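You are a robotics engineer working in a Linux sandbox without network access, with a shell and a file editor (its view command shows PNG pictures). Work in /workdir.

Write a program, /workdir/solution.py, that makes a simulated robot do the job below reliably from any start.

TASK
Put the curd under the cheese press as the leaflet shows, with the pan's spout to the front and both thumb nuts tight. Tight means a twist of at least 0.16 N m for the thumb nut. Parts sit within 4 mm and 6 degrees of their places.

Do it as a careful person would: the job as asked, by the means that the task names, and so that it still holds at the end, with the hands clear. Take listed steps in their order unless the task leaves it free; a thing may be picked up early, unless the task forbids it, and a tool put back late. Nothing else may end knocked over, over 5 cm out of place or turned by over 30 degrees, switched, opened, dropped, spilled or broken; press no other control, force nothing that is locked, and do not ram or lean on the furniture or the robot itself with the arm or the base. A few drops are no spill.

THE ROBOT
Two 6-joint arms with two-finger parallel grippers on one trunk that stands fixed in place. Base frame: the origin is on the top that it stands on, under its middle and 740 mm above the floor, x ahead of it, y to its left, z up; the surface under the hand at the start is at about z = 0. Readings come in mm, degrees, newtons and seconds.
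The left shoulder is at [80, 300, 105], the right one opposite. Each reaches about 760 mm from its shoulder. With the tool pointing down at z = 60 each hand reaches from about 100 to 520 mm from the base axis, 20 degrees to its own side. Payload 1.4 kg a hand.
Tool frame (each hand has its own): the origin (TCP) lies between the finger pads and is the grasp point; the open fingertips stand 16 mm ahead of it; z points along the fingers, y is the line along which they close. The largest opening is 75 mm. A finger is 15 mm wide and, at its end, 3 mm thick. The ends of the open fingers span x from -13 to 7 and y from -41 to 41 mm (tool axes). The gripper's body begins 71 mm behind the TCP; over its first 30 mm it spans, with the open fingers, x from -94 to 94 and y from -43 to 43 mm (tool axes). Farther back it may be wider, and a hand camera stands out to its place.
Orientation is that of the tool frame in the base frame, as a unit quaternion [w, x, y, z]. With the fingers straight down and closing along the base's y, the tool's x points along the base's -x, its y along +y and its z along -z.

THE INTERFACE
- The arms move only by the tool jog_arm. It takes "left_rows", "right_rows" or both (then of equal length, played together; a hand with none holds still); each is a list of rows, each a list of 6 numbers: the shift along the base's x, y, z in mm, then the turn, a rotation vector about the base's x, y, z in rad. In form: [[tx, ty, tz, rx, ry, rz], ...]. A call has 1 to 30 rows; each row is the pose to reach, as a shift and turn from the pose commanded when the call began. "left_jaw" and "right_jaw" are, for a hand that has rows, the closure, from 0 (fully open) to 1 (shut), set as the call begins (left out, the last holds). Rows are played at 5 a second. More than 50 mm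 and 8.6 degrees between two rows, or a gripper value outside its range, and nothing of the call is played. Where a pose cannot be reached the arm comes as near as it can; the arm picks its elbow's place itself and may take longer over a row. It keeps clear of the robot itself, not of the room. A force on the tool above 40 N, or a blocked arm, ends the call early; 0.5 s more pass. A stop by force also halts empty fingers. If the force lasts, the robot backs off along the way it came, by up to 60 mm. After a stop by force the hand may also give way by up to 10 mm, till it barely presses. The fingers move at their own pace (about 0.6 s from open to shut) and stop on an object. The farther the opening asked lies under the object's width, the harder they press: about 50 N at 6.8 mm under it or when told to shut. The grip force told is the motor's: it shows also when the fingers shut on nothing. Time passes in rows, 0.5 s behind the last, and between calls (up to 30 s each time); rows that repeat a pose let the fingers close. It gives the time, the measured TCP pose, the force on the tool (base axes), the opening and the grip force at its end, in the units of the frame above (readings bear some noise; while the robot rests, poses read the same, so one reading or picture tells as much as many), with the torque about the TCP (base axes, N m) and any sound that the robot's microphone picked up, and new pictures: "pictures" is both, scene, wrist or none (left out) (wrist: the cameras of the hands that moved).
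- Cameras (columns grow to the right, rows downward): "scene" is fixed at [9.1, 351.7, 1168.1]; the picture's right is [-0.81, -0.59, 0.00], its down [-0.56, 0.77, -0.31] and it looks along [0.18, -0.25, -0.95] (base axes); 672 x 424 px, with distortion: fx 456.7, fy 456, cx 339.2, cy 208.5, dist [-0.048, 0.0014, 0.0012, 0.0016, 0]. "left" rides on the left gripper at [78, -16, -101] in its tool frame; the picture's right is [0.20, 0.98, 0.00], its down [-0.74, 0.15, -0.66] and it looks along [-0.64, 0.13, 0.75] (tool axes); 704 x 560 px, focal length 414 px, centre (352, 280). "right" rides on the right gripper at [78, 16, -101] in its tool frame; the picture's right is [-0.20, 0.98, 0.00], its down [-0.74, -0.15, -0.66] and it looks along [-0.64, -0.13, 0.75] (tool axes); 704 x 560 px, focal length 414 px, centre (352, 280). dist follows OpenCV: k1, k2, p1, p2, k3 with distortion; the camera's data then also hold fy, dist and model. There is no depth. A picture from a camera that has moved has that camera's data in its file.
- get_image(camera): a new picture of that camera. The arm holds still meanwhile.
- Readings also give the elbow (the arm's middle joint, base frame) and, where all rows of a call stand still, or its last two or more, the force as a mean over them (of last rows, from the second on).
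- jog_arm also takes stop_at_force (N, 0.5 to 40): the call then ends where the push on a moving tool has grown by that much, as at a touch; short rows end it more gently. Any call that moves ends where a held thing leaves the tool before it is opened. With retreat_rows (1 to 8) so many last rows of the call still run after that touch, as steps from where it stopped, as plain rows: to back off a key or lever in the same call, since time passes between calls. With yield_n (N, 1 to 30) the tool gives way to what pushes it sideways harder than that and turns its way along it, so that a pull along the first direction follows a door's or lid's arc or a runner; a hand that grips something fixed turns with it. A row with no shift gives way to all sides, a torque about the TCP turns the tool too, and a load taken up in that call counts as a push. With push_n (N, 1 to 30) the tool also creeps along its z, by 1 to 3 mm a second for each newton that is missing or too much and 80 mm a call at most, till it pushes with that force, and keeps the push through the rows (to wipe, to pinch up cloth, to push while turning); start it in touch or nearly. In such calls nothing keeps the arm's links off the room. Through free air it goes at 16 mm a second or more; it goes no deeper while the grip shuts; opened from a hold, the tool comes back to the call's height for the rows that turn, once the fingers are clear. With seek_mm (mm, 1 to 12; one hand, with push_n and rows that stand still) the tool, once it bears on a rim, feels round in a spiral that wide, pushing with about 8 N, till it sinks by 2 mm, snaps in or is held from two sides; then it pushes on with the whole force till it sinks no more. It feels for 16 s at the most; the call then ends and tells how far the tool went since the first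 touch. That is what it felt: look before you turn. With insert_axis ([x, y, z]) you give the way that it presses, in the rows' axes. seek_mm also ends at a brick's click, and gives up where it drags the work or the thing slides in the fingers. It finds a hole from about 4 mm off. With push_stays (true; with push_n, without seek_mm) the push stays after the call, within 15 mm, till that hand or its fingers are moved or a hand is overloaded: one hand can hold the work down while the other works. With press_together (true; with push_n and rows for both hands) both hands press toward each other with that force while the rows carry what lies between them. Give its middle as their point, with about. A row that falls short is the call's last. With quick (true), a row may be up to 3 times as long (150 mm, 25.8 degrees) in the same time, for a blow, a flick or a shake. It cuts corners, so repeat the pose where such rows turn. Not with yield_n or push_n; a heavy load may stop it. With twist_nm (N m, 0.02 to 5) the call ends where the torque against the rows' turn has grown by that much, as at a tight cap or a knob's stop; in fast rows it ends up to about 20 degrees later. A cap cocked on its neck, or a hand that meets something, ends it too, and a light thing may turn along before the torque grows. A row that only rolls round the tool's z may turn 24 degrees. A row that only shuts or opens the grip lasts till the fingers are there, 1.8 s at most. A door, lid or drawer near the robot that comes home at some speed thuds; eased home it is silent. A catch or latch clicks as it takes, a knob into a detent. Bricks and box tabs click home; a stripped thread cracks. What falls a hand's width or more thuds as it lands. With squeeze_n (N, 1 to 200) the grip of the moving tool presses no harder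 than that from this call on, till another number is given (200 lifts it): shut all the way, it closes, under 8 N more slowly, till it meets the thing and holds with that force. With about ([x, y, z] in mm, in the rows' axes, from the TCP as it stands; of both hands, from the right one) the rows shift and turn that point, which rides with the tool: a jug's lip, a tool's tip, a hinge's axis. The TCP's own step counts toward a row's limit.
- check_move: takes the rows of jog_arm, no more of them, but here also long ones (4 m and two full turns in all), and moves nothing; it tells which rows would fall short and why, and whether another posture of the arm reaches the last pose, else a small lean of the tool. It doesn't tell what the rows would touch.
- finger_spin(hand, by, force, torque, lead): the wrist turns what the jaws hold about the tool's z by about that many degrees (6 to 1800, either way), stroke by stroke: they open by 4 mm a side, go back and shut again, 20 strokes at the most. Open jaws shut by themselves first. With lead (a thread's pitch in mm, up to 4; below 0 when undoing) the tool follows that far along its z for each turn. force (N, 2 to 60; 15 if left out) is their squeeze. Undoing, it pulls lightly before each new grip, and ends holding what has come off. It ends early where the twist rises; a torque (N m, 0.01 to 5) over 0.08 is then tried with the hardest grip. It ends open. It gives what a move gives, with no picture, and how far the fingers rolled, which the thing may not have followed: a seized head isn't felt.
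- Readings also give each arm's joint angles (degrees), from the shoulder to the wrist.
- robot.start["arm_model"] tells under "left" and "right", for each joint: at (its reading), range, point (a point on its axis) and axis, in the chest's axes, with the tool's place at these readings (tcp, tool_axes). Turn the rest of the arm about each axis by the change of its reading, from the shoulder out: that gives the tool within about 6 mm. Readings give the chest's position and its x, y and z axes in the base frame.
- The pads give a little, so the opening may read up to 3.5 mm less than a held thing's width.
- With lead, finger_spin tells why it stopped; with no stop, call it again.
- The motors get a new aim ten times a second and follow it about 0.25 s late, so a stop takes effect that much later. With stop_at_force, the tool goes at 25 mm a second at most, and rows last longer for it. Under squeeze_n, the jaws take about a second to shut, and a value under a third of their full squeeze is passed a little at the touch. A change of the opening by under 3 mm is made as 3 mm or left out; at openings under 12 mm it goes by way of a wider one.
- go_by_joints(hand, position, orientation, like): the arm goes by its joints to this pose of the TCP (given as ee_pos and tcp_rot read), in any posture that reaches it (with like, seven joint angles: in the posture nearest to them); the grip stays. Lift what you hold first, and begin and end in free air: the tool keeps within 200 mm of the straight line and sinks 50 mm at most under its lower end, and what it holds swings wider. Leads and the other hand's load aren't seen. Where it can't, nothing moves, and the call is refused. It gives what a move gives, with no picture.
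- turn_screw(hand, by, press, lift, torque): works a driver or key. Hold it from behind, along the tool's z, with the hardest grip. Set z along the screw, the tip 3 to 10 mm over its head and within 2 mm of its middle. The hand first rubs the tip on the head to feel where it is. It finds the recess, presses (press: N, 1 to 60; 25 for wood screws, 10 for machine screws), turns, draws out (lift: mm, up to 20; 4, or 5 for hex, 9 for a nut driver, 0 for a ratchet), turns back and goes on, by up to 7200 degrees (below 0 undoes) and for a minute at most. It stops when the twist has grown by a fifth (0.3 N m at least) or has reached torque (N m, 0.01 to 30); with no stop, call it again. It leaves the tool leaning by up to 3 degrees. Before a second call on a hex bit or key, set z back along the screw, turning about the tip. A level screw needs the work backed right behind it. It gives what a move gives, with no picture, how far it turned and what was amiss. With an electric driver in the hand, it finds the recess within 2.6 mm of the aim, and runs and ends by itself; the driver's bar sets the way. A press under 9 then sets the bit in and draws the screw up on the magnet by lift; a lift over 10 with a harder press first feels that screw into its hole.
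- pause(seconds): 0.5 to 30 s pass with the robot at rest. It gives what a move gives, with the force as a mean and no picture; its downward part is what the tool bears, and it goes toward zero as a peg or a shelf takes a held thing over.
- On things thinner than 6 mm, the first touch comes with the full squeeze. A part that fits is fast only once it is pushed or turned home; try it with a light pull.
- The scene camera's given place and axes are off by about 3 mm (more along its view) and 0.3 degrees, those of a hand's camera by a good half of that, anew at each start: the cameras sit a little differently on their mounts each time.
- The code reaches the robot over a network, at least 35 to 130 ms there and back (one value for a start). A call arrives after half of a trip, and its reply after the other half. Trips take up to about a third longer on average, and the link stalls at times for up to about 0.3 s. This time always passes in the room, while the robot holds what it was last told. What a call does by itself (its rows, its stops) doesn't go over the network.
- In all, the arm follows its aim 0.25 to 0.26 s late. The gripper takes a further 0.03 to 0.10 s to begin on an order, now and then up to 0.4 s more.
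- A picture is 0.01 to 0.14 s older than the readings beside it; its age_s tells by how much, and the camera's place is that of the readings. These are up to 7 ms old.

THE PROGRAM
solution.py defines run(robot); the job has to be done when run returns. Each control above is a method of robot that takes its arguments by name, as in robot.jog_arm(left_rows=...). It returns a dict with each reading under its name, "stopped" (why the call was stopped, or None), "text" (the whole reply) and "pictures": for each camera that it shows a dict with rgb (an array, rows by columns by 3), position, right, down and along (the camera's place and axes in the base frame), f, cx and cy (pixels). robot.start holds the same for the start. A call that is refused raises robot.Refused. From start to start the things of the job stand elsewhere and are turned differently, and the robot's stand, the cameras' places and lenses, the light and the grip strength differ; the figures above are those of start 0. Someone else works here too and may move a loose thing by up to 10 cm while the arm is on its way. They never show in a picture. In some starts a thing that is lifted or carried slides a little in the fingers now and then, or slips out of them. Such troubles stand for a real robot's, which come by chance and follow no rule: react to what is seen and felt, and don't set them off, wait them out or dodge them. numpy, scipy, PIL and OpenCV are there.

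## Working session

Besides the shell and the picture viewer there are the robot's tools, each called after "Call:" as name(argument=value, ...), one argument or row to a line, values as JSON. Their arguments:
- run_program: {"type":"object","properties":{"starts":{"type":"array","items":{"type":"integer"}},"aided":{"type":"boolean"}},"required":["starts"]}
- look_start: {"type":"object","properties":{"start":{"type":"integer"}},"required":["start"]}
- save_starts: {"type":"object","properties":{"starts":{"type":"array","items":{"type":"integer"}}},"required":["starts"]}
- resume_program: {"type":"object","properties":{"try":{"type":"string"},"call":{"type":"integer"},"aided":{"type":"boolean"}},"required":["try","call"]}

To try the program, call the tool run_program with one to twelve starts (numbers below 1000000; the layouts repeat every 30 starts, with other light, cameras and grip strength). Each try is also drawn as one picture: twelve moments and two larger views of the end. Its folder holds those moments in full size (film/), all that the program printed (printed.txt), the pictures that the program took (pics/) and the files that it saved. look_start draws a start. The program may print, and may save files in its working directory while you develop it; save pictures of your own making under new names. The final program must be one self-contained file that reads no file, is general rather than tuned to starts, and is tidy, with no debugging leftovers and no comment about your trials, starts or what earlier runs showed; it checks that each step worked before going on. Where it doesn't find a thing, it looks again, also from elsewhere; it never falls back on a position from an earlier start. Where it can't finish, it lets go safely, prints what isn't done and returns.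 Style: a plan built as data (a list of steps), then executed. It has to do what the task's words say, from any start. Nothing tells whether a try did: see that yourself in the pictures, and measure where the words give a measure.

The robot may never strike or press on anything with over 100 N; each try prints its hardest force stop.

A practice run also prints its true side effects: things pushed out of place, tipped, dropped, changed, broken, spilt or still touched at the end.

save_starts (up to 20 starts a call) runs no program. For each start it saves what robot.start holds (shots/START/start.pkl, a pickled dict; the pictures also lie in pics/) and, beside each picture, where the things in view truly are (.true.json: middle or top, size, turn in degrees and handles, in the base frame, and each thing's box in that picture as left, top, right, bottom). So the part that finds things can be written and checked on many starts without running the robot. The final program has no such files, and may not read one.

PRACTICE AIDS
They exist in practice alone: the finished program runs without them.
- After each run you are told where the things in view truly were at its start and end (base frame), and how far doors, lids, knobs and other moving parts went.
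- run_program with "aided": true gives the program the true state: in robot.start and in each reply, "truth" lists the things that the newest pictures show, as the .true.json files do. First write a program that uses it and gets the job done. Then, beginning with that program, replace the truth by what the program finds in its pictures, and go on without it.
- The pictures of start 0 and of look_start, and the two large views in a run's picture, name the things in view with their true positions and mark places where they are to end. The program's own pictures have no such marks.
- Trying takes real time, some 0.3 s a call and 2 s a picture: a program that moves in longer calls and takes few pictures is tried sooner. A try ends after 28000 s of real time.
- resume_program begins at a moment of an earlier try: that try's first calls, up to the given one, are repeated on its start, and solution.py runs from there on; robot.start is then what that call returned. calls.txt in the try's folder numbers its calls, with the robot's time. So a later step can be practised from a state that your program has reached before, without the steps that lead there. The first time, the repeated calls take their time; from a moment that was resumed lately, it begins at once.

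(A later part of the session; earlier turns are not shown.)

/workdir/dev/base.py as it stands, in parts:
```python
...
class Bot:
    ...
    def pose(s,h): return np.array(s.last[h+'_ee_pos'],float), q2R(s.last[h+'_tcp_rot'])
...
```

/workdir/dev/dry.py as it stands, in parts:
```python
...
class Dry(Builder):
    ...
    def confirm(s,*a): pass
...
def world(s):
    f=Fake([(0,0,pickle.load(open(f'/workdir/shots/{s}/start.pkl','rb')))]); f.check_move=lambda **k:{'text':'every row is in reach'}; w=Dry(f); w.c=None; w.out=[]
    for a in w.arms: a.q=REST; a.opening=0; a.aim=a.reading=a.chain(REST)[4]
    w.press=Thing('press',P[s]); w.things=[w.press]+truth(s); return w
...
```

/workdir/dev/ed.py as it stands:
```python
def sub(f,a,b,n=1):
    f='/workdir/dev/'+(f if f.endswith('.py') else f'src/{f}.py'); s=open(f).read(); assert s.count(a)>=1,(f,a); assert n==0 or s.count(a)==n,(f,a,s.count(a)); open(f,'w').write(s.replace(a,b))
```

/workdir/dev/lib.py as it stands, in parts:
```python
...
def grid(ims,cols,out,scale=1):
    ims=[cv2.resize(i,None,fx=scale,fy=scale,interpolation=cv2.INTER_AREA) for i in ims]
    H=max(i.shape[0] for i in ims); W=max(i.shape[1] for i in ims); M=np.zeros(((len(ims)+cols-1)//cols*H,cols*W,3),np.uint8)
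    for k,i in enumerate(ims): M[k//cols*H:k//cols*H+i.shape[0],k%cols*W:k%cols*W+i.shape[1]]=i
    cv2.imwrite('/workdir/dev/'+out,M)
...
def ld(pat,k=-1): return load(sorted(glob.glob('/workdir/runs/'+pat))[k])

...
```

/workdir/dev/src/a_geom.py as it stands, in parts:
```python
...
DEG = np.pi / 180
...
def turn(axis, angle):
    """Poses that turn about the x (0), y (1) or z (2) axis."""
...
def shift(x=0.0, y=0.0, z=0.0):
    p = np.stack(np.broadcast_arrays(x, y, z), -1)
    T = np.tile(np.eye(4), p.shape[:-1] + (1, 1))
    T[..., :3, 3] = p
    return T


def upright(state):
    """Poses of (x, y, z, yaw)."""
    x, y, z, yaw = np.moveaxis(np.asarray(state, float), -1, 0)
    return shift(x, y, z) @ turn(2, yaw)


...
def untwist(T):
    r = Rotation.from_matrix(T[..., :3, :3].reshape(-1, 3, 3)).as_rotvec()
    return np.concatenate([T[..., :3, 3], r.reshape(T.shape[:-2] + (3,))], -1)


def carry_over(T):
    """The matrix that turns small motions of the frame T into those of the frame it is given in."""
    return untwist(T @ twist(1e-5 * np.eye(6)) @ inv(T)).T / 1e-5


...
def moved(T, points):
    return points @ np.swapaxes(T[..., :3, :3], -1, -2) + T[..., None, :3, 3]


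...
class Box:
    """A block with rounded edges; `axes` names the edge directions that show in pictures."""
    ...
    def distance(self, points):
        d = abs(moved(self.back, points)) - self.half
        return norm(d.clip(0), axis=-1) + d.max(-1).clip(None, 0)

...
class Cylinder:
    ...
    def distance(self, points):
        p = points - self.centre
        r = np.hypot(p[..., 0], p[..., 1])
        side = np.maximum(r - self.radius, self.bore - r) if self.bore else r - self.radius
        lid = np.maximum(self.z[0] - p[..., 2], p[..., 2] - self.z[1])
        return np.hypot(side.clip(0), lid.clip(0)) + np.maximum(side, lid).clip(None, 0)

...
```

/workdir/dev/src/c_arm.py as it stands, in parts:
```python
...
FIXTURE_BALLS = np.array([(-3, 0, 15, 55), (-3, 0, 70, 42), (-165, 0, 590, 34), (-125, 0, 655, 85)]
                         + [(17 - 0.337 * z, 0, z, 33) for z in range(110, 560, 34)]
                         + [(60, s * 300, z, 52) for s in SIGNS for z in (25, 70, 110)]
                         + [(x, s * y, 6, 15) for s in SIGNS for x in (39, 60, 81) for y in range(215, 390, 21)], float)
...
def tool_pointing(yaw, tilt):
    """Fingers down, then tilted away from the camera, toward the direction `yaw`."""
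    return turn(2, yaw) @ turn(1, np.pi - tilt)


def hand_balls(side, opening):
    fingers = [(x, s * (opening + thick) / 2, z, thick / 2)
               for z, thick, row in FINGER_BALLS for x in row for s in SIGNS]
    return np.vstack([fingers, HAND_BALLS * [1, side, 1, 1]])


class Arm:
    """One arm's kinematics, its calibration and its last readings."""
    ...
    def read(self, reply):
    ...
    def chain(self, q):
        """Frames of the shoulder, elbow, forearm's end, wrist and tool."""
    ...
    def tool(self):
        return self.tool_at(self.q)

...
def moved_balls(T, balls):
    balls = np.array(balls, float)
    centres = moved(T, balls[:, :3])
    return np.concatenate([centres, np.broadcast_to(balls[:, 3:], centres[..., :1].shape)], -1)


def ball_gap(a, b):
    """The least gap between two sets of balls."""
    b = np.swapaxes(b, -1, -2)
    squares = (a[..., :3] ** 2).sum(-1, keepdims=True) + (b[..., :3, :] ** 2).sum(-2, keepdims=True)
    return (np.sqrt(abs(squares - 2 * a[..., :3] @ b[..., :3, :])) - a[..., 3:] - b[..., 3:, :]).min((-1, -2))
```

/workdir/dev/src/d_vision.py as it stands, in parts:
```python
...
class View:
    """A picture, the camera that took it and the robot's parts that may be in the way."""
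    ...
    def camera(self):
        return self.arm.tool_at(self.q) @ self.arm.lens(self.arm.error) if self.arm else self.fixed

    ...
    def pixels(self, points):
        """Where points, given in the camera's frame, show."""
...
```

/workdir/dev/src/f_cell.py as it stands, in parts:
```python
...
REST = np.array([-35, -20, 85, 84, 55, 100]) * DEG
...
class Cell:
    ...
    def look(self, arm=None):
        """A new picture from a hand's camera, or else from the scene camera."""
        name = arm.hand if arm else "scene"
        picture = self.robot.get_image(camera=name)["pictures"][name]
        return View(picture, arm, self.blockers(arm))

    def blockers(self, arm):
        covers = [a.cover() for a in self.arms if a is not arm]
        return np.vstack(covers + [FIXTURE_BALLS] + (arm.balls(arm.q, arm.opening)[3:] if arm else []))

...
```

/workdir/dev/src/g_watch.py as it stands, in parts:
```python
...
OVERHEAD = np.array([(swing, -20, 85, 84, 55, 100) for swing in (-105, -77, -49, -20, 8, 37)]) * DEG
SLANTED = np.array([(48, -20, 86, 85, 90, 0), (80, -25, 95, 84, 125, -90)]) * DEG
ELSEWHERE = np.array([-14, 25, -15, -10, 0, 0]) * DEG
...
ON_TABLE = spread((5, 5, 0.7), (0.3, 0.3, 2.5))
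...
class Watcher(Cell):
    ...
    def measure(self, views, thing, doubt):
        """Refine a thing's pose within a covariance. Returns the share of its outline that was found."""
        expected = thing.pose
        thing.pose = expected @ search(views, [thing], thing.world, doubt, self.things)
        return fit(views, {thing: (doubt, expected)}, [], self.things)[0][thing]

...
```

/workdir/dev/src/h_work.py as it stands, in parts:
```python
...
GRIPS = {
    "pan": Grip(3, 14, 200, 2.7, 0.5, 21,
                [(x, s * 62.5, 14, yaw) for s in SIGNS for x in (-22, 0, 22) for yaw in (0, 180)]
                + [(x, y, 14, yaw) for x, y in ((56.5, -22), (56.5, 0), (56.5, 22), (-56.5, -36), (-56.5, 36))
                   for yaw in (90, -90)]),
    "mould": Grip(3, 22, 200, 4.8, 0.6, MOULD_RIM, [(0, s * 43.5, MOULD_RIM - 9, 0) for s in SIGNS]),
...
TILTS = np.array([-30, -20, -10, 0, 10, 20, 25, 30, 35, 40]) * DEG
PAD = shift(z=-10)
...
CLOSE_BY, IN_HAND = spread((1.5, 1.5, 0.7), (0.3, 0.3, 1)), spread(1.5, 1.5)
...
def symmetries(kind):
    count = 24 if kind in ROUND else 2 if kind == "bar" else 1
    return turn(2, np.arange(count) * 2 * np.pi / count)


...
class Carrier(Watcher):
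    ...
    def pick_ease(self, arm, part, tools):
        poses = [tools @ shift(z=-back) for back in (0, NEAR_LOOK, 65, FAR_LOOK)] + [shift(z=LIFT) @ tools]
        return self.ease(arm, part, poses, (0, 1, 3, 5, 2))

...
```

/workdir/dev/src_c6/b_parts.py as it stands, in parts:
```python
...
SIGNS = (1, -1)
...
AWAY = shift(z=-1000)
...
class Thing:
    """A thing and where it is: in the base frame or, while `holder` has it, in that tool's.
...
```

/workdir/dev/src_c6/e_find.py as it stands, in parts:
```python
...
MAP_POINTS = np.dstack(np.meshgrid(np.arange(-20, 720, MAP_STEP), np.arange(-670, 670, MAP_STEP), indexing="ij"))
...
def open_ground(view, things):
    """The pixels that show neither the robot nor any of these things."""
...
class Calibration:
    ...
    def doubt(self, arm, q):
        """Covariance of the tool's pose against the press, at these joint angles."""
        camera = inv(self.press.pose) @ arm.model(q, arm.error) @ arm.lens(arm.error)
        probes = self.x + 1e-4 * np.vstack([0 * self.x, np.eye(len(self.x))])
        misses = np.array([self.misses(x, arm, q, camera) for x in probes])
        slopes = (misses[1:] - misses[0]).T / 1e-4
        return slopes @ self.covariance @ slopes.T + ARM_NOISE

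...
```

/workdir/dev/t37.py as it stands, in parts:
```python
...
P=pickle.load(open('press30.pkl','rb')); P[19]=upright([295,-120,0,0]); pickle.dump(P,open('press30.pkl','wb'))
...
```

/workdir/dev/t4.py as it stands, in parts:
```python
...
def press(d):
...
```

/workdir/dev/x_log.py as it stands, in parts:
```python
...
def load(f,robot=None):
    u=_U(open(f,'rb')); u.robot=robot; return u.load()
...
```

View /workdir/dev/v.png

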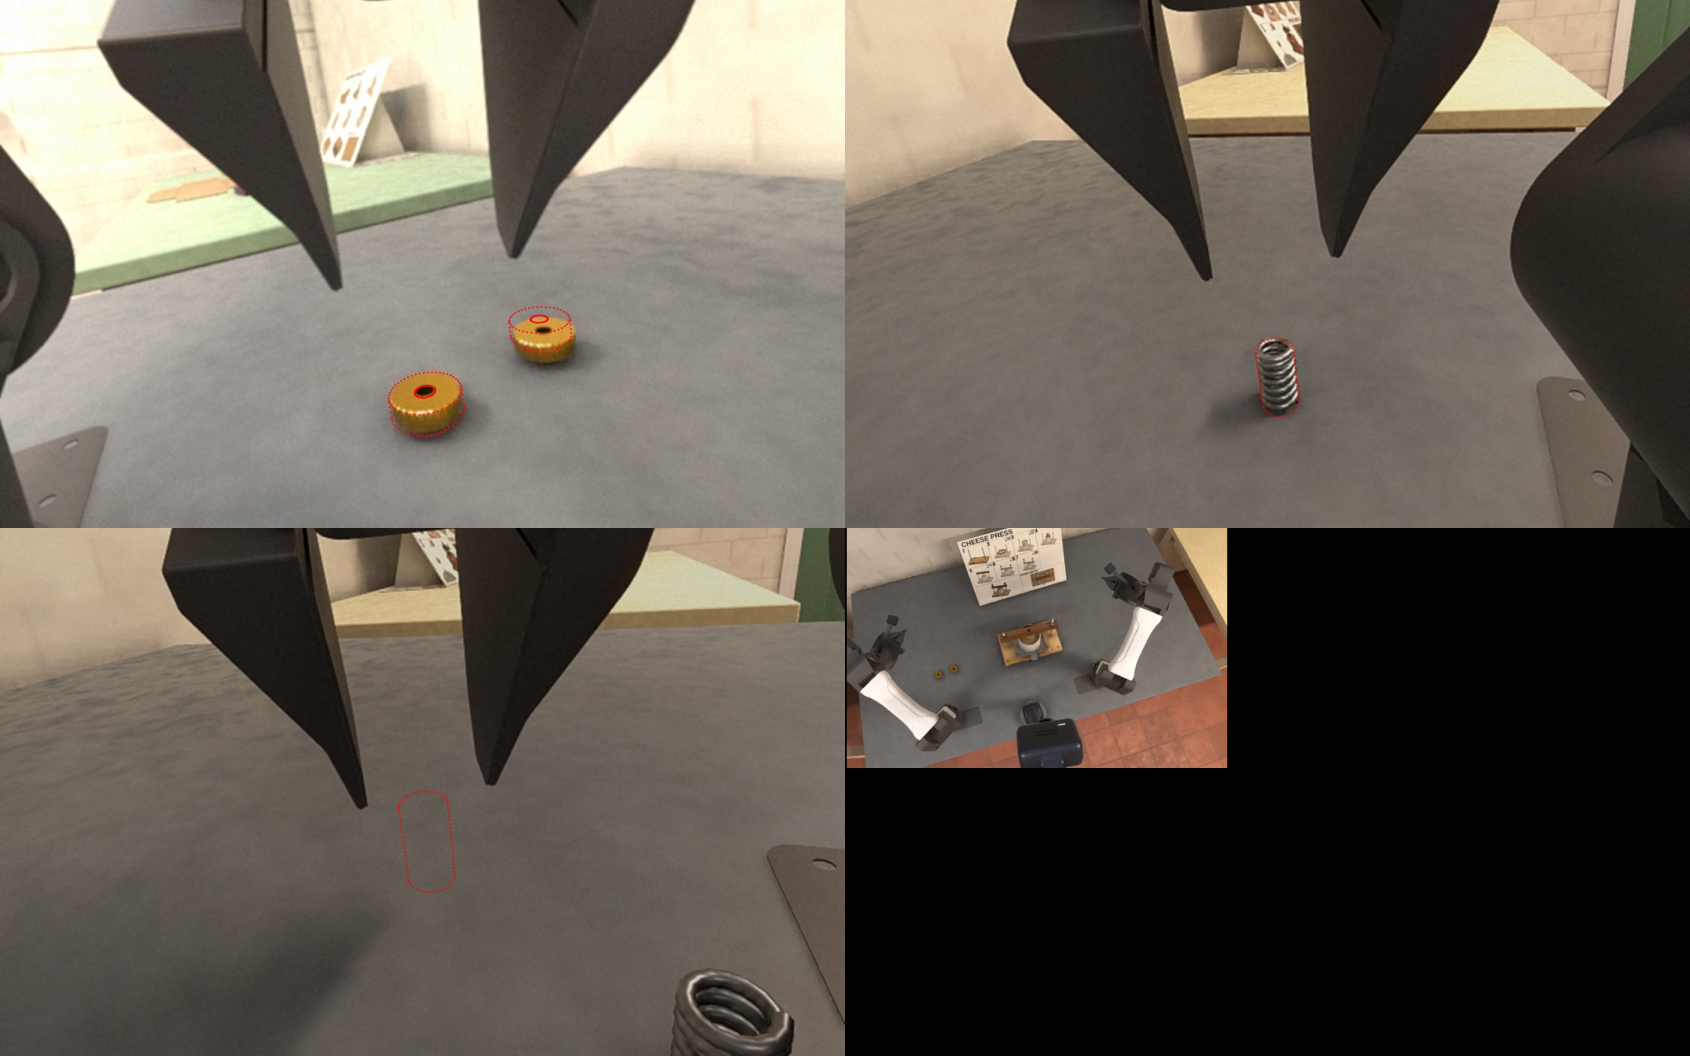

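```bash
cd /workdir/dev; cat > moves.py <<'EOF'
import glob,re,sys
import numpy as np
for f in sorted(glob.glob('/workdir/runs/'+sys.argv[1]+'*/printed.txt')):
    L=open(f,errors='ignore').read().split('\n'); last=None
    for i,l in enumerate(L):
        if l.startswith('   pick'): last=l; looks=0
        if l.startswith('   look'): looks+=1
        if 'not where it was' in l:
            kind=last.split()[1]; p=np.array(re.findall(r'\[([^\]]*)\]',last)[-1].split(),float)[:2]
            F=[]
            for m in L[i+1:i+14]:
                if m.startswith('STEP'): break
                if m.startswith('   found '+kind): F.append(np.array(re.findall(r'\[([^\]]*)\]',m)[-1].split(),float)[:2].round())
            print(f.split('/')[3],kind,'look',looks,p.round(),'->',[(q.tolist(),round(np.linalg.norm(q-p))) for q in F][:2])
EOF
python moves.py 03; python - <<'EOF'
from lib import *
for pat in ('035_start43/views0670*','035_start39/views0251*'):
    w,views=ld(pat); v=views[0]; a=v.arm
    part=min(w.things,key=lambda t:norm((t.world-a.tool@shift(z=100))[:3,3]))
    J=carry_over(inv(part.world)@a.tool); C=J@w.calibration.doubt(a,a.q)@J.T
    print(part.kind,a.q/DEG,np.sqrt(np.diag(C))/U)
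    e=part.pose
    for name,d in (('table',ON_TABLE),('+arm',ON_TABLE+C),('+3arm',ON_TABLE+3*C)):
        part.pose=e; s=w.measure(views,part,d); print(name,round(s,2),untwist(inv(e)@part.pose)/U)
EOF
```

```text
032_start37 bar look 2 [358. 279.] -> [([405.0, 332.0], 71)]
032_start38 pan look 2 [246. 292.] -> [([258.0, 373.0], 82)]
033_start49 mould look 2 [ 119. -477.] -> [([74.0, -525.0], 66)]
033_start49 spring look 2 [ 344. -384.] -> [([421.0, -143.0], 252), ([334.0, -379.0], 11)]
033_start49 spring look 2 [ 307. -214.] -> []
033_start49 spring look 1 [ 306. -217.] -> []
033_start49 spring look 1 [ 306. -217.] -> []
033_start49 spring look 1 [ 306. -217.] -> []
033_start49 spring look 1 [ 306. -217.] -> []
033_start49 spring look 1 [ 306. -217.] -> []
033_start50 bar look 2 [449. -26.] -> [([499.0, 28.0], 74)]
035_start39 spring look 2 [ 203. -364.] -> [([140.0, -311.0], 82), ([704.0, 664.0], 1144)]
035_start43 spring look 2 [  93. -407.] -> [([196.0, -412.0], 103)]
035_start43 nut look 1 [226. 309.] -> [([226.0, 308.0], 1), ([297.0, 319.0], 72)]
035_start43 nut look 1 [226. 308.] -> [([226.0, 309.0], 1), ([296.0, 319.0], 71)]
035_start43 nut look 1 [226. 309.] -> [([226.0, 308.0], 1), ([297.0, 319.0], 72)]
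035_start43 nut look 1 [226. 308.] -> [([226.0, 309.0], 1), ([296.0, 320.0], 71)]
035_start43 nut look 1 [226. 309.] -> [([226.0, 309.0], 0), ([296.0, 320.0], 71)]
035_start43 nut look 1 [226. 309.] -> []
035_start46 spring look 2 [ 213. -381.] -> [([277.0, -341.0], 75)]
nut [73.27 38.04 64.37 37.83 86.61  2.15] [2.29 2.   3.66 0.34 0.22 0.17]
table 0.48 [ 0.18  0.32 -0.24 -0.04  0.01  0.  ]
+arm 0.81 [ 2.82  7.65 -4.53 -0.42  0.11 -0.04]
+3arm 0.84 [ 3.15  8.54 -5.15 -0.48  0.09 -0.06]
spring [ 14.09 -35.92 132.57  81.37 118.18  69.68] [1.9  1.6  1.17 0.2  0.29 0.16]
table 0.89 [-0.04  0.06  0.03  0.   -0.   -0.  ]
+arm 0.89 [-0.06  0.11  0.1  -0.   -0.01 -0.  ]
+3arm 0.88 [-0.1   0.24  0.2  -0.01 -0.01 -0.  ]
```

```bash
cd /workdir/dev; cat > /tmp/e.py <<'EOF'
from ed import sub
sub('h_work','''    def confirm(self, arm, part, doubt, within):
        """Measure a part with the hand's camera; it has to be about where it was thought to be."""
        expected = part.pose
        views = [self.look(arm)]
        share = self.measure(views, part, doubt)
''','''    def confirm(self, arm, part, doubt, distrust, within):
        """Measure a part against the hand's camera; it has to be about where it was thought to be.

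        `distrust` is the share of the arm's own doubt that is not yet taken up in the part's pose.
        """
        expected, over = part.pose, carry_over(inv(part.pose) @ arm.tool)
        views = [self.look(arm)]
        share = self.measure(views, part, doubt + distrust * over @ self.calibration.doubt(arm, arm.q) @ over.T)
''')
sub('h_work','self.confirm(arm, part, ON_TABLE, 14)','self.confirm(arm, part, ON_TABLE, 1.0, 18)')
sub('h_work','self.confirm(arm, part, CLOSE_BY, 6)','self.confirm(arm, part, CLOSE_BY, 0.25, 7)',2)
EOF
PYTHONPATH=. python /tmp/e.py; cat > t66.py <<'EOF'
from dry import *
w=world(9); w.things=w.things[:1]; w.press.pose=upright([295,100,0,0])
kind=sys.argv[1]; part=Thing(kind,AWAY); w.things.append(part)
pl=upright(np.array(GRIPS[kind].places[:1])*[1,1,1,DEG])[0]
def fam(tilts,leans): return (symmetries(kind)[:,None,None]@pl@tool_pointing(0,np.array(tilts)*DEG)[:,None]@turn(0,np.array(leans)*DEG)@PAD).reshape(-1,4,4)
F=[fam(TILTS/DEG,[0]),fam([-60,-50,-40,50,60,70],[0]),fam([-30,-15,0,15,30,45],[-20,20]),fam([-30,-15,0,15,30,45],[-40,40])]
ys=range(-560,-40,20)
print('    ',' '.join('%4d'%y for y in ys))
for x in range(20,221,20):
    row=[]
    for y in ys:
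        part.pose=upright([x,y,0,0]); P=moved(part.pose,part.body)
        if Box((24,96),(-400,-200),(0,20)).distance(P).min()<2 or (norm(P[:,:2],axis=1)<55).any(): row.append('   #'); continue
        c=''
        for a in w.arms:
            for k,f in enumerate(F):
                if w.pick_ease(a,part,part.pose@f).max()>0.1: c+=str(k); break
            else: c+='-'
        row.append('%4s'%c)
    print('%4d'%x,' '.join(row),flush=True)
EOF
OMP_NUM_THREADS=1 python t66.py spring > /tmp/a.txt & OMP_NUM_THREADS=1 python t66.py nut > /tmp/b.txt; wait; cat /tmp/a.txt /tmp/b.txt
```

```text
     -560 -540 -520 -500 -480 -460 -440 -420 -400 -380 -360 -340 -320 -300 -280 -260 -240 -220 -200 -180 -160 -140 -120 -100  -80  -60
  20   -0   -0   -0   -0   -0   -0   -0   -0    #    #    #    #    #    #    #    #    #    #    #   00   00   00   00   00   00   3-
  40   -0   -0   -0   -0   -0   -0   -0   -0    #    #    #    #    #    #    #    #    #    #    #   00   00   00   00   00   00   00
  60   -0   -0   -0   -0   -0   -0   -0   -0    #    #    #    #    #    #    #    #    #    #    #   00   00   00   00   00   00   00
  80   -0   -0   -0   -0   -0   -0   -0   -0    #    #    #    #    #    #    #    #    #    #    #   00   00   00   00   00   00   00
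 100   -0   -0   -0   -0   -0   -0   -0   -0    #    #    #    #    #    #    #    #    #    #    #   00   00   00   00   00   00   00
 120   -0   -0   -0   -0   -0   -0   -0   -0   -0   -0   -0   -0   --   --   --   -0   30   20   00   00   00   00   00   00   00   00
 140   -0   -0   -0   -0   -0   -0   -0   -0   -0   -0   -0   -0   -0   -0   30   30   20   00   00   00   00   00   00   00   00   00
 160   -0   -0   -0   -0   -0   -0   -0   -0   -0   -0   -0   -0   -0   20   20   20   00   00   00   00   00   00   00   00   00   00
 180   -0   -0   -0   -0   -0   -0   -0   -0   -0   -0   -0   20   20   20   20   00   00   00   00   00   00   00   00   00   00   00
 200   -0   -0   -0   -0   -0   -0   -0   -0   -0   -0   -0   20   20   00   00   00   00   00   00   00   00   00   00   00   00   00
 220   -0   -0   -0   -0   -0   -0   -0   -0   -0   -0   -0   20   20   00   00   00   00   00   00   00   00   00   00   00   00   00
     -560 -540 -520 -500 -480 -460 -440 -420 -400 -380 -360 -340 -320 -300 -280 -260 -240 -220 -200 -180 -160 -140 -120 -100  -80  -60
  20   -0   -0   -0   -0   -0   -0   -0   -0    #    #    #    #    #    #    #    #    #    #    #   00   00   00   00   00   -0    #
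  40   -0   -0   -0   -0   -0   -0   -0   -0    #    #    #    #    #    #    #    #    #    #    #   -0   00   00   00   00   00   00
  60   -0   -0   -0   -0   -0   -0   -0   -0    #    #    #    #    #    #    #    #    #    #    #   00   00   00   00   00   00   00
  80   -0   -0   -0   -0   -0   -0   -0   -0    #    #    #    #    #    #    #    #    #    #    #   00   00   00   00   00   00   00
 100   -0   -0   -0   -0   -0   -0   -0   -0    #    #    #    #    #    #    #    #    #    #    #   00   00   00   00   00   00   00
 120   -0   -0   -0   -0   -0   -0   -0   -0   -0   -0   --   --   --   --   --   --   -0   -0   00   00   00   00   00   00   00   00
 140   -0   -0   -0   -0   -0   -0   -0   -0   -0   -0   -0   -0   -0   -0   -0   -0   -0   00   00   00   00   00   00   00   00   00
 160   -0   -0   -0   -0   -0   -0   -0   -0   -0   -0   -0   -0   -0   -0   -0   -0   00   00   00   00   00   00   00   00   00   00
 180   -0   -0   -0   -0   -0   -0   -0   -0   -0   -0   -0   -0   -0   -0   -0   00   00   00   00   00   00   00   00   00   00   00
 200   -0   -0   -0   -0   -0   -0   -0   -0   -0   -0   -0   -0   00   00   00   00   00   00   00   00   00   00   00   00   00   00
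 220   -0   -0   -0   -0   -0   -0   -0   -0   -0   -0   -0   -0   -0   00   00   00   00   00   00   00   00   00   00   00   00   00
```

```bash
cd /workdir/dev; cat > t67.py <<'EOF'
from lib import *
out=pickle.load(open('/workdir/runs/034_start43/probe3.pkl','rb'))
a=Arm('right'); D=[]
for op,z,dx,yaw,tilt,q,text in out:
    short=[int(r)-9 for r in re.findall(r'\d+',text.split('(')[0])]; short=[r for r in short if r>=0]
    if short and 'body' not in text: continue
    if np.isnan(q).any(): continue
    B=moved_balls(a.chain(q)[4],hand_balls(-1,op)); D.append((B,min(short) if short else 13))
B=np.array([d[0] for d in D]); K=np.array([d[1] for d in D]); print(B.shape)
ok=np.arange(13)[None]<K[:,None]; first=np.arange(13)[None]==K[:,None]
res=[]
for skip in (0,6,12,18,24):
  for H in (10,20,30,40,50,60):
    for gx in (-10,0,10):
      for gy in (-10,0,10):
        d=(Box((24,96+gx),(-400-gy,-200),(-50,H)).distance(B[...,skip:,:3])-B[...,skip:,3]).min(-1)
        for m in range(-4,30,1):
            err=((d<m)&ok).sum()+3*((d>=m)&first).sum(); res.append((err,skip,H,gx,gy,m))
res.sort(); print(ok.sum(),first.sum()); [print(r) for r in res[:10]]
EOF
python t67.py
```

```text
(320, 13, 64, 4)
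2077 245
(np.int64(650), 12, 60, -10, -10, 15)
(np.int64(651), 12, 60, -10, 0, 11)
(np.int64(652), 6, 60, -10, 0, 8)
(np.int64(652), 12, 60, -10, -10, 12)
(np.int64(653), 0, 60, 0, 10, -3)
(np.int64(655), 12, 60, -10, 0, 10)
(np.int64(655), 12, 60, -10, 0, 12)
(np.int64(661), 12, 60, -10, 0, 9)
(np.int64(661), 18, 60, -10, -10, 20)
(np.int64(662), 18, 60, -10, -10, 21)
```

```bash
cd /workdir/dev; cat > t67.py <<'EOF'
from lib import *
out=pickle.load(open('/workdir/runs/034_start43/probe3.pkl','rb'))
a=Arm('right'); D=[]
for op,z,dx,yaw,tilt,q,text in out:
    short=[int(r)-9 for r in re.findall(r'\d+',text.split('(')[0])]; short=[r for r in short if r>=0]
    if short and 'body' not in text: continue
    if np.isnan(q).any(): continue
    ch=a.chain(q); B=moved_balls(ch[4],hand_balls(-1,op)); U_=moved_balls(ch[0],[(0,0,z,38) for z in range(0,240,10)])
    col=moved_balls(a.root,[(0,0,z,52) for z in range(-80,10,5)])
    F=[ball_gap(B[:,-1:],U_),ball_gap(B[:,-1:],col[None]),ball_gap(B[:,:-1],U_),ball_gap(B[:,:-1],col[None])]
    for H in (20,30,45):
        d=Box((24,96),(-400,-200),(-50,H)).distance(B[...,:3])-B[...,3]
        F+=[d[:,:44].min(1),d[:,18:44].min(1)]
    D.append((np.array(F).T,min(short) if short else 13,(op,z,dx,yaw,tilt)))
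F=np.array([d[0] for d in D]); K=np.array([d[1] for d in D])
ok=np.arange(13)[None]<K[:,None]
print('least while ok',F[ok].min(0))
for f,k,key in D:
    if 0<k<13 and key[:3] in((34,17,0),(24,17,0)): print(key,k,f[k])
EOF
python t67.py
```

```text
least while ok [ -9.67   9.61  21.54  24.62 -12.95  -1.17 -12.95  -5.91 -12.95  -5.91]
(24, 17, 0, 255, -35) 12 [27.62 51.18 51.96 44.06 -9.58  2.68 -9.58  1.83 -9.58  1.83]
(24, 17, 0, 255, -30) 10 [27.57 49.29 51.21 48.08 -3.67 11.52 -3.67  6.31 -3.67  6.13]
(24, 17, 0, 255, -20) 6 [27.17 45.19 49.03 54.19  9.2  30.03  3.88 21.32  3.88 11.44]
(24, 17, 0, 255, -10) 2 [27.44 41.67 46.88 55.25 27.65 48.76 18.07 39.09  6.05 24.98]
(24, 17, 0, 255, 0) 1 [25.94 30.32 36.67 40.02 31.29 52.57 21.31 42.59  6.42 27.63]
(24, 17, 0, 270, -10) 8 [ 1.94  9.17 26.15 32.56  3.51 20.56  3.51 12.28  3.51  6.9 ]
(24, 17, 0, 270, 0) 1 [ 3.48 13.63 25.62 33.18 31.63 52.93 21.79 43.02  7.68 28.26]
(24, 17, 0, 285, -20) 11 [-4.66 11.   27.   39.17  2.74 12.34  2.74 10.44  2.74 10.44]
(24, 17, 0, 285, -10) 5 [-8.09  9.64 22.94 35.65 16.24 36.8  10.39 28.12  9.78 17.33]
(24, 17, 0, 300, -20) 9 [-7.53 13.92 26.81 42.33  5.65 18.82  5.65 12.84  5.65 11.29]
(24, 17, 0, 300, -10) 3 [-10.69  13.89  23.27  40.01  24.17  45.45  15.54  36.2    8.87  23.31]
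(24, 17, 0, 315, -20) 9 [-6.15 13.28 26.56 40.68  2.02 16.99  2.02 10.29  2.02  8.43]
(24, 17, 0, 315, -10) 4 [-8.41 11.31 22.9  36.49 18.28 39.65  9.51 30.27  5.37 17.26]
(24, 17, 0, 330, -20) 9 [ 2.12 16.67 29.53 40.83 -1.94 15.32 -1.94  7.73 -1.94  5.42]
(24, 17, 0, 330, -10) 6 [ 2.07 11.59 26.11 33.53  7.45 28.93  0.66 19.46  0.66  7.08]
(24, 17, 0, 330, 0) 4 [ 4.34  6.37 23.18 24.93 16.26 37.67  6.28 27.72 -1.45 12.92]
(24, 17, 0, 345, -10) 8 [18.15 18.98 30.84 35.51 -2.72 18.11 -4.73  8.35 -4.73 -0.84]
(24, 17, 0, 345, 0) 1 [31.31 33.82 27.53 30.36 31.25 52.5  21.25 42.5   6.25 27.5 ]
(24, 17, 0, 360, -30) 11 [22.38 31.7  39.54 41.23 -6.    3.18 -8.   -3.96 -8.   -3.96]
(24, 17, 0, 360, -20) 7 [29.54 36.99 32.97 38.34  1.09 22.62 -4.5  12.95 -5.03  1.22]
(24, 17, 0, 360, -10) 3 [40.5  45.59 28.92 32.76 21.13 42.58 11.34 32.62 -3.1  17.75]
(34, 17, 0, 255, -35) 6 [33.88 72.97 59.62 55.01 10.31 30.87  5.74 23.64  5.74 17.36]
(34, 17, 0, 255, -30) 5 [32.8  67.21 57.82 56.3  14.69 35.37  7.91 27.39  7.11 18.59]
(34, 17, 0, 255, -20) 3 [30.51 55.72 53.35 56.72 23.51 44.41 14.62 35.32  7.54 22.89]
(34, 17, 0, 255, -10) 1 [28.61 45.14 48.5  53.95 32.37 53.47 22.62 43.72  8.93 29.37]
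(34, 17, 0, 255, 0) 1 [25.94 30.32 35.08 39.88 31.25 52.52 21.25 42.53  6.26 27.54]
(34, 17, 0, 270, -20) 12 [ 6.   16.37 32.31 41.38 -2.89  4.96 -2.89  4.45 -2.89  4.45]
(34, 17, 0, 270, -10) 4 [ 7.56 22.81 32.87 44.93 18.91 40.07 10.6  30.8   6.99 18.1 ]
(34, 17, 0, 270, 0) 1 [ 3.48 13.63 25.62 33.18 31.63 52.93 21.79 43.02  7.68 28.26]
(34, 17, 0, 285, -20) 11 [-4.66 11.   27.   39.17  4.03 13.5   4.03 11.74  4.03 11.74]
(34, 17, 0, 285, -10) 5 [-8.09  9.64 22.94 35.65 17.09 37.39 11.63 28.86 11.08 18.42]
(34, 17, 0, 300, -20) 9 [-7.53 13.92 26.81 42.33  9.98 21.39  9.98 16.16  9.98 14.88]
(34, 17, 0, 300, -10) 3 [-10.69  13.89  23.27  40.01  26.01  46.7   18.2   37.72  12.8   25.5 ]
(34, 17, 0, 315, -20) 9 [-6.15 13.28 26.56 40.68  5.55 19.23  5.55 13.38  5.55 11.88]
(34, 17, 0, 315, -10) 4 [-8.41 11.31 22.9  36.49 19.79 40.8  12.02 31.72  8.91 19.51]
(34, 17, 0, 330, -20) 9 [ 2.12 16.67 29.53 40.83  0.56 16.68  0.56  9.84  0.56  7.92]
(34, 17, 0, 330, -10) 6 [ 2.07 11.59 26.11 33.53  8.39 29.69  3.16 20.52  3.16  9.13]
(34, 17, 0, 330, 0) 4 [ 4.34  6.37 23.18 24.93 16.53 37.97  6.86 28.11  1.05 13.62]
(34, 17, 0, 345, -10) 5 [20.61 26.76 33.24 38.85 12.07 33.33  2.14 23.6  -0.92  9.71]
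(34, 17, 0, 360, -35) 8 [20.61 42.48 42.25 43.15 -2.18 17.69 -7.09  9.53 -7.09  5.56]
(34, 17, 0, 360, -30) 6 [23.63 44.62 43.02 44.69  6.18 27.58 -2.22 18.8  -2.45  9.23]
(34, 17, 0, 360, -20) 4 [30.81 44.9  35.17 40.48 16.09 37.52  7.05 27.95 -1.21 14.42]
(34, 17, 0, 360, -10) 1 [42.23 51.16 29.28 33.6  31.13 52.55 21.31 42.6   6.74 27.75]
```

```bash
cd /workdir/dev; cat > /tmp/e.py <<'EOF'
from ed import sub
sub('c_arm','''# The mast with its foot and head, the arms' columns and their base plates.
''','''# The mast with its foot and head, and the arms' columns.
''')
sub('c_arm','''                         + [(60, s * 300, z, 52) for s in SIGNS for z in (25, 70, 110)]
                         + [(x, s * y, 6, 15) for s in SIGNS for x in (39, 60, 81) for y in range(215, 390, 21)], float)
''','''                         + [(60, s * 300, z, 52) for s in SIGNS for z in (25, 70, 110)], float)
# The arms' base plates as they show, and the space over the left one that the robot keeps its hands out of.
PLATE_BALLS = [(x, s * y, 0, 15) for s in SIGNS for x in (39, 60, 81) for y in range(215, 390, 21)]
PLATE_SPACE = Box((24, 96), (200, 400), (-50, 45))
''')
sub('f_cell','covers + [FIXTURE_BALLS] + (arm','covers + [FIXTURE_BALLS, PLATE_BALLS] + (arm')
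sub('f_cell','''                ball_gap(outer, FIXTURE_BALLS), ball_gap(hand, upper) + 6,
''','''                ball_gap(outer, FIXTURE_BALLS), ball_gap(hand, upper) + 6,
                (PLATE_SPACE.distance(hand[..., :3] * mirrored) - hand[..., 3]).min(1),
''')
sub('f_cell','''        every = np.concatenate([outer, upper], 1)
''','''        every = np.concatenate([outer, upper], 1)
        mirrored = np.where(hand[..., 1:2] < 0, [1, -1, 1], 1)
''')
EOF
PYTHONPATH=. python /tmp/e.py; cat > t68.py <<'EOF'
from dry import *
w=world(9); w.things=w.things[:1]; w.press.pose=upright([295,100,0,0])
def views_of(postures):
    V=[]
    for arm in w.arms:
        for q in postures:
            arm.q=q; V.append(View(w.first_pictures[arm.hand],arm,w.blockers(arm),q))
        arm.q=REST
    return V
def cover(V):
    points = np.dstack([MAP_POINTS, np.full(MAP_POINTS.shape[:2], 15)]); tot=0
    for view in V:
        local = moved(inv(view.camera), points).astype(np.float32); pixels = view.pixels(local).astype(np.float32)
        seen = cv2.remap(open_ground(view, []), pixels, None, cv2.INTER_NEAREST) * (local[..., 2] > 20)
        d=norm(local,axis=2); tot=tot+seen*(400 / d).clip(0, 1) ** 2 * (abs(view.camera[2, 3] - 15) / d) ** 3
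    im=cv2.applyColorMap((np.sqrt(tot/1.5).clip(0,1)*255).astype(np.uint8),cv2.COLORMAP_JET); im[tot==0]=0
    for s in SIGNS: cv2.rectangle(im,(int((s*200+670)/2),22),(int((s*400+670)/2),58),(255,255,255),1)
    return im[::-1,::-1]
if __name__=='__main__':
  grid([cover(views_of(P)) for P in (OVERHEAD,SLANTED,OVERHEAD+ELSEWHERE)],2,'v.png',1.2)
EOF
python t68.py
```

```text
(no output)
```

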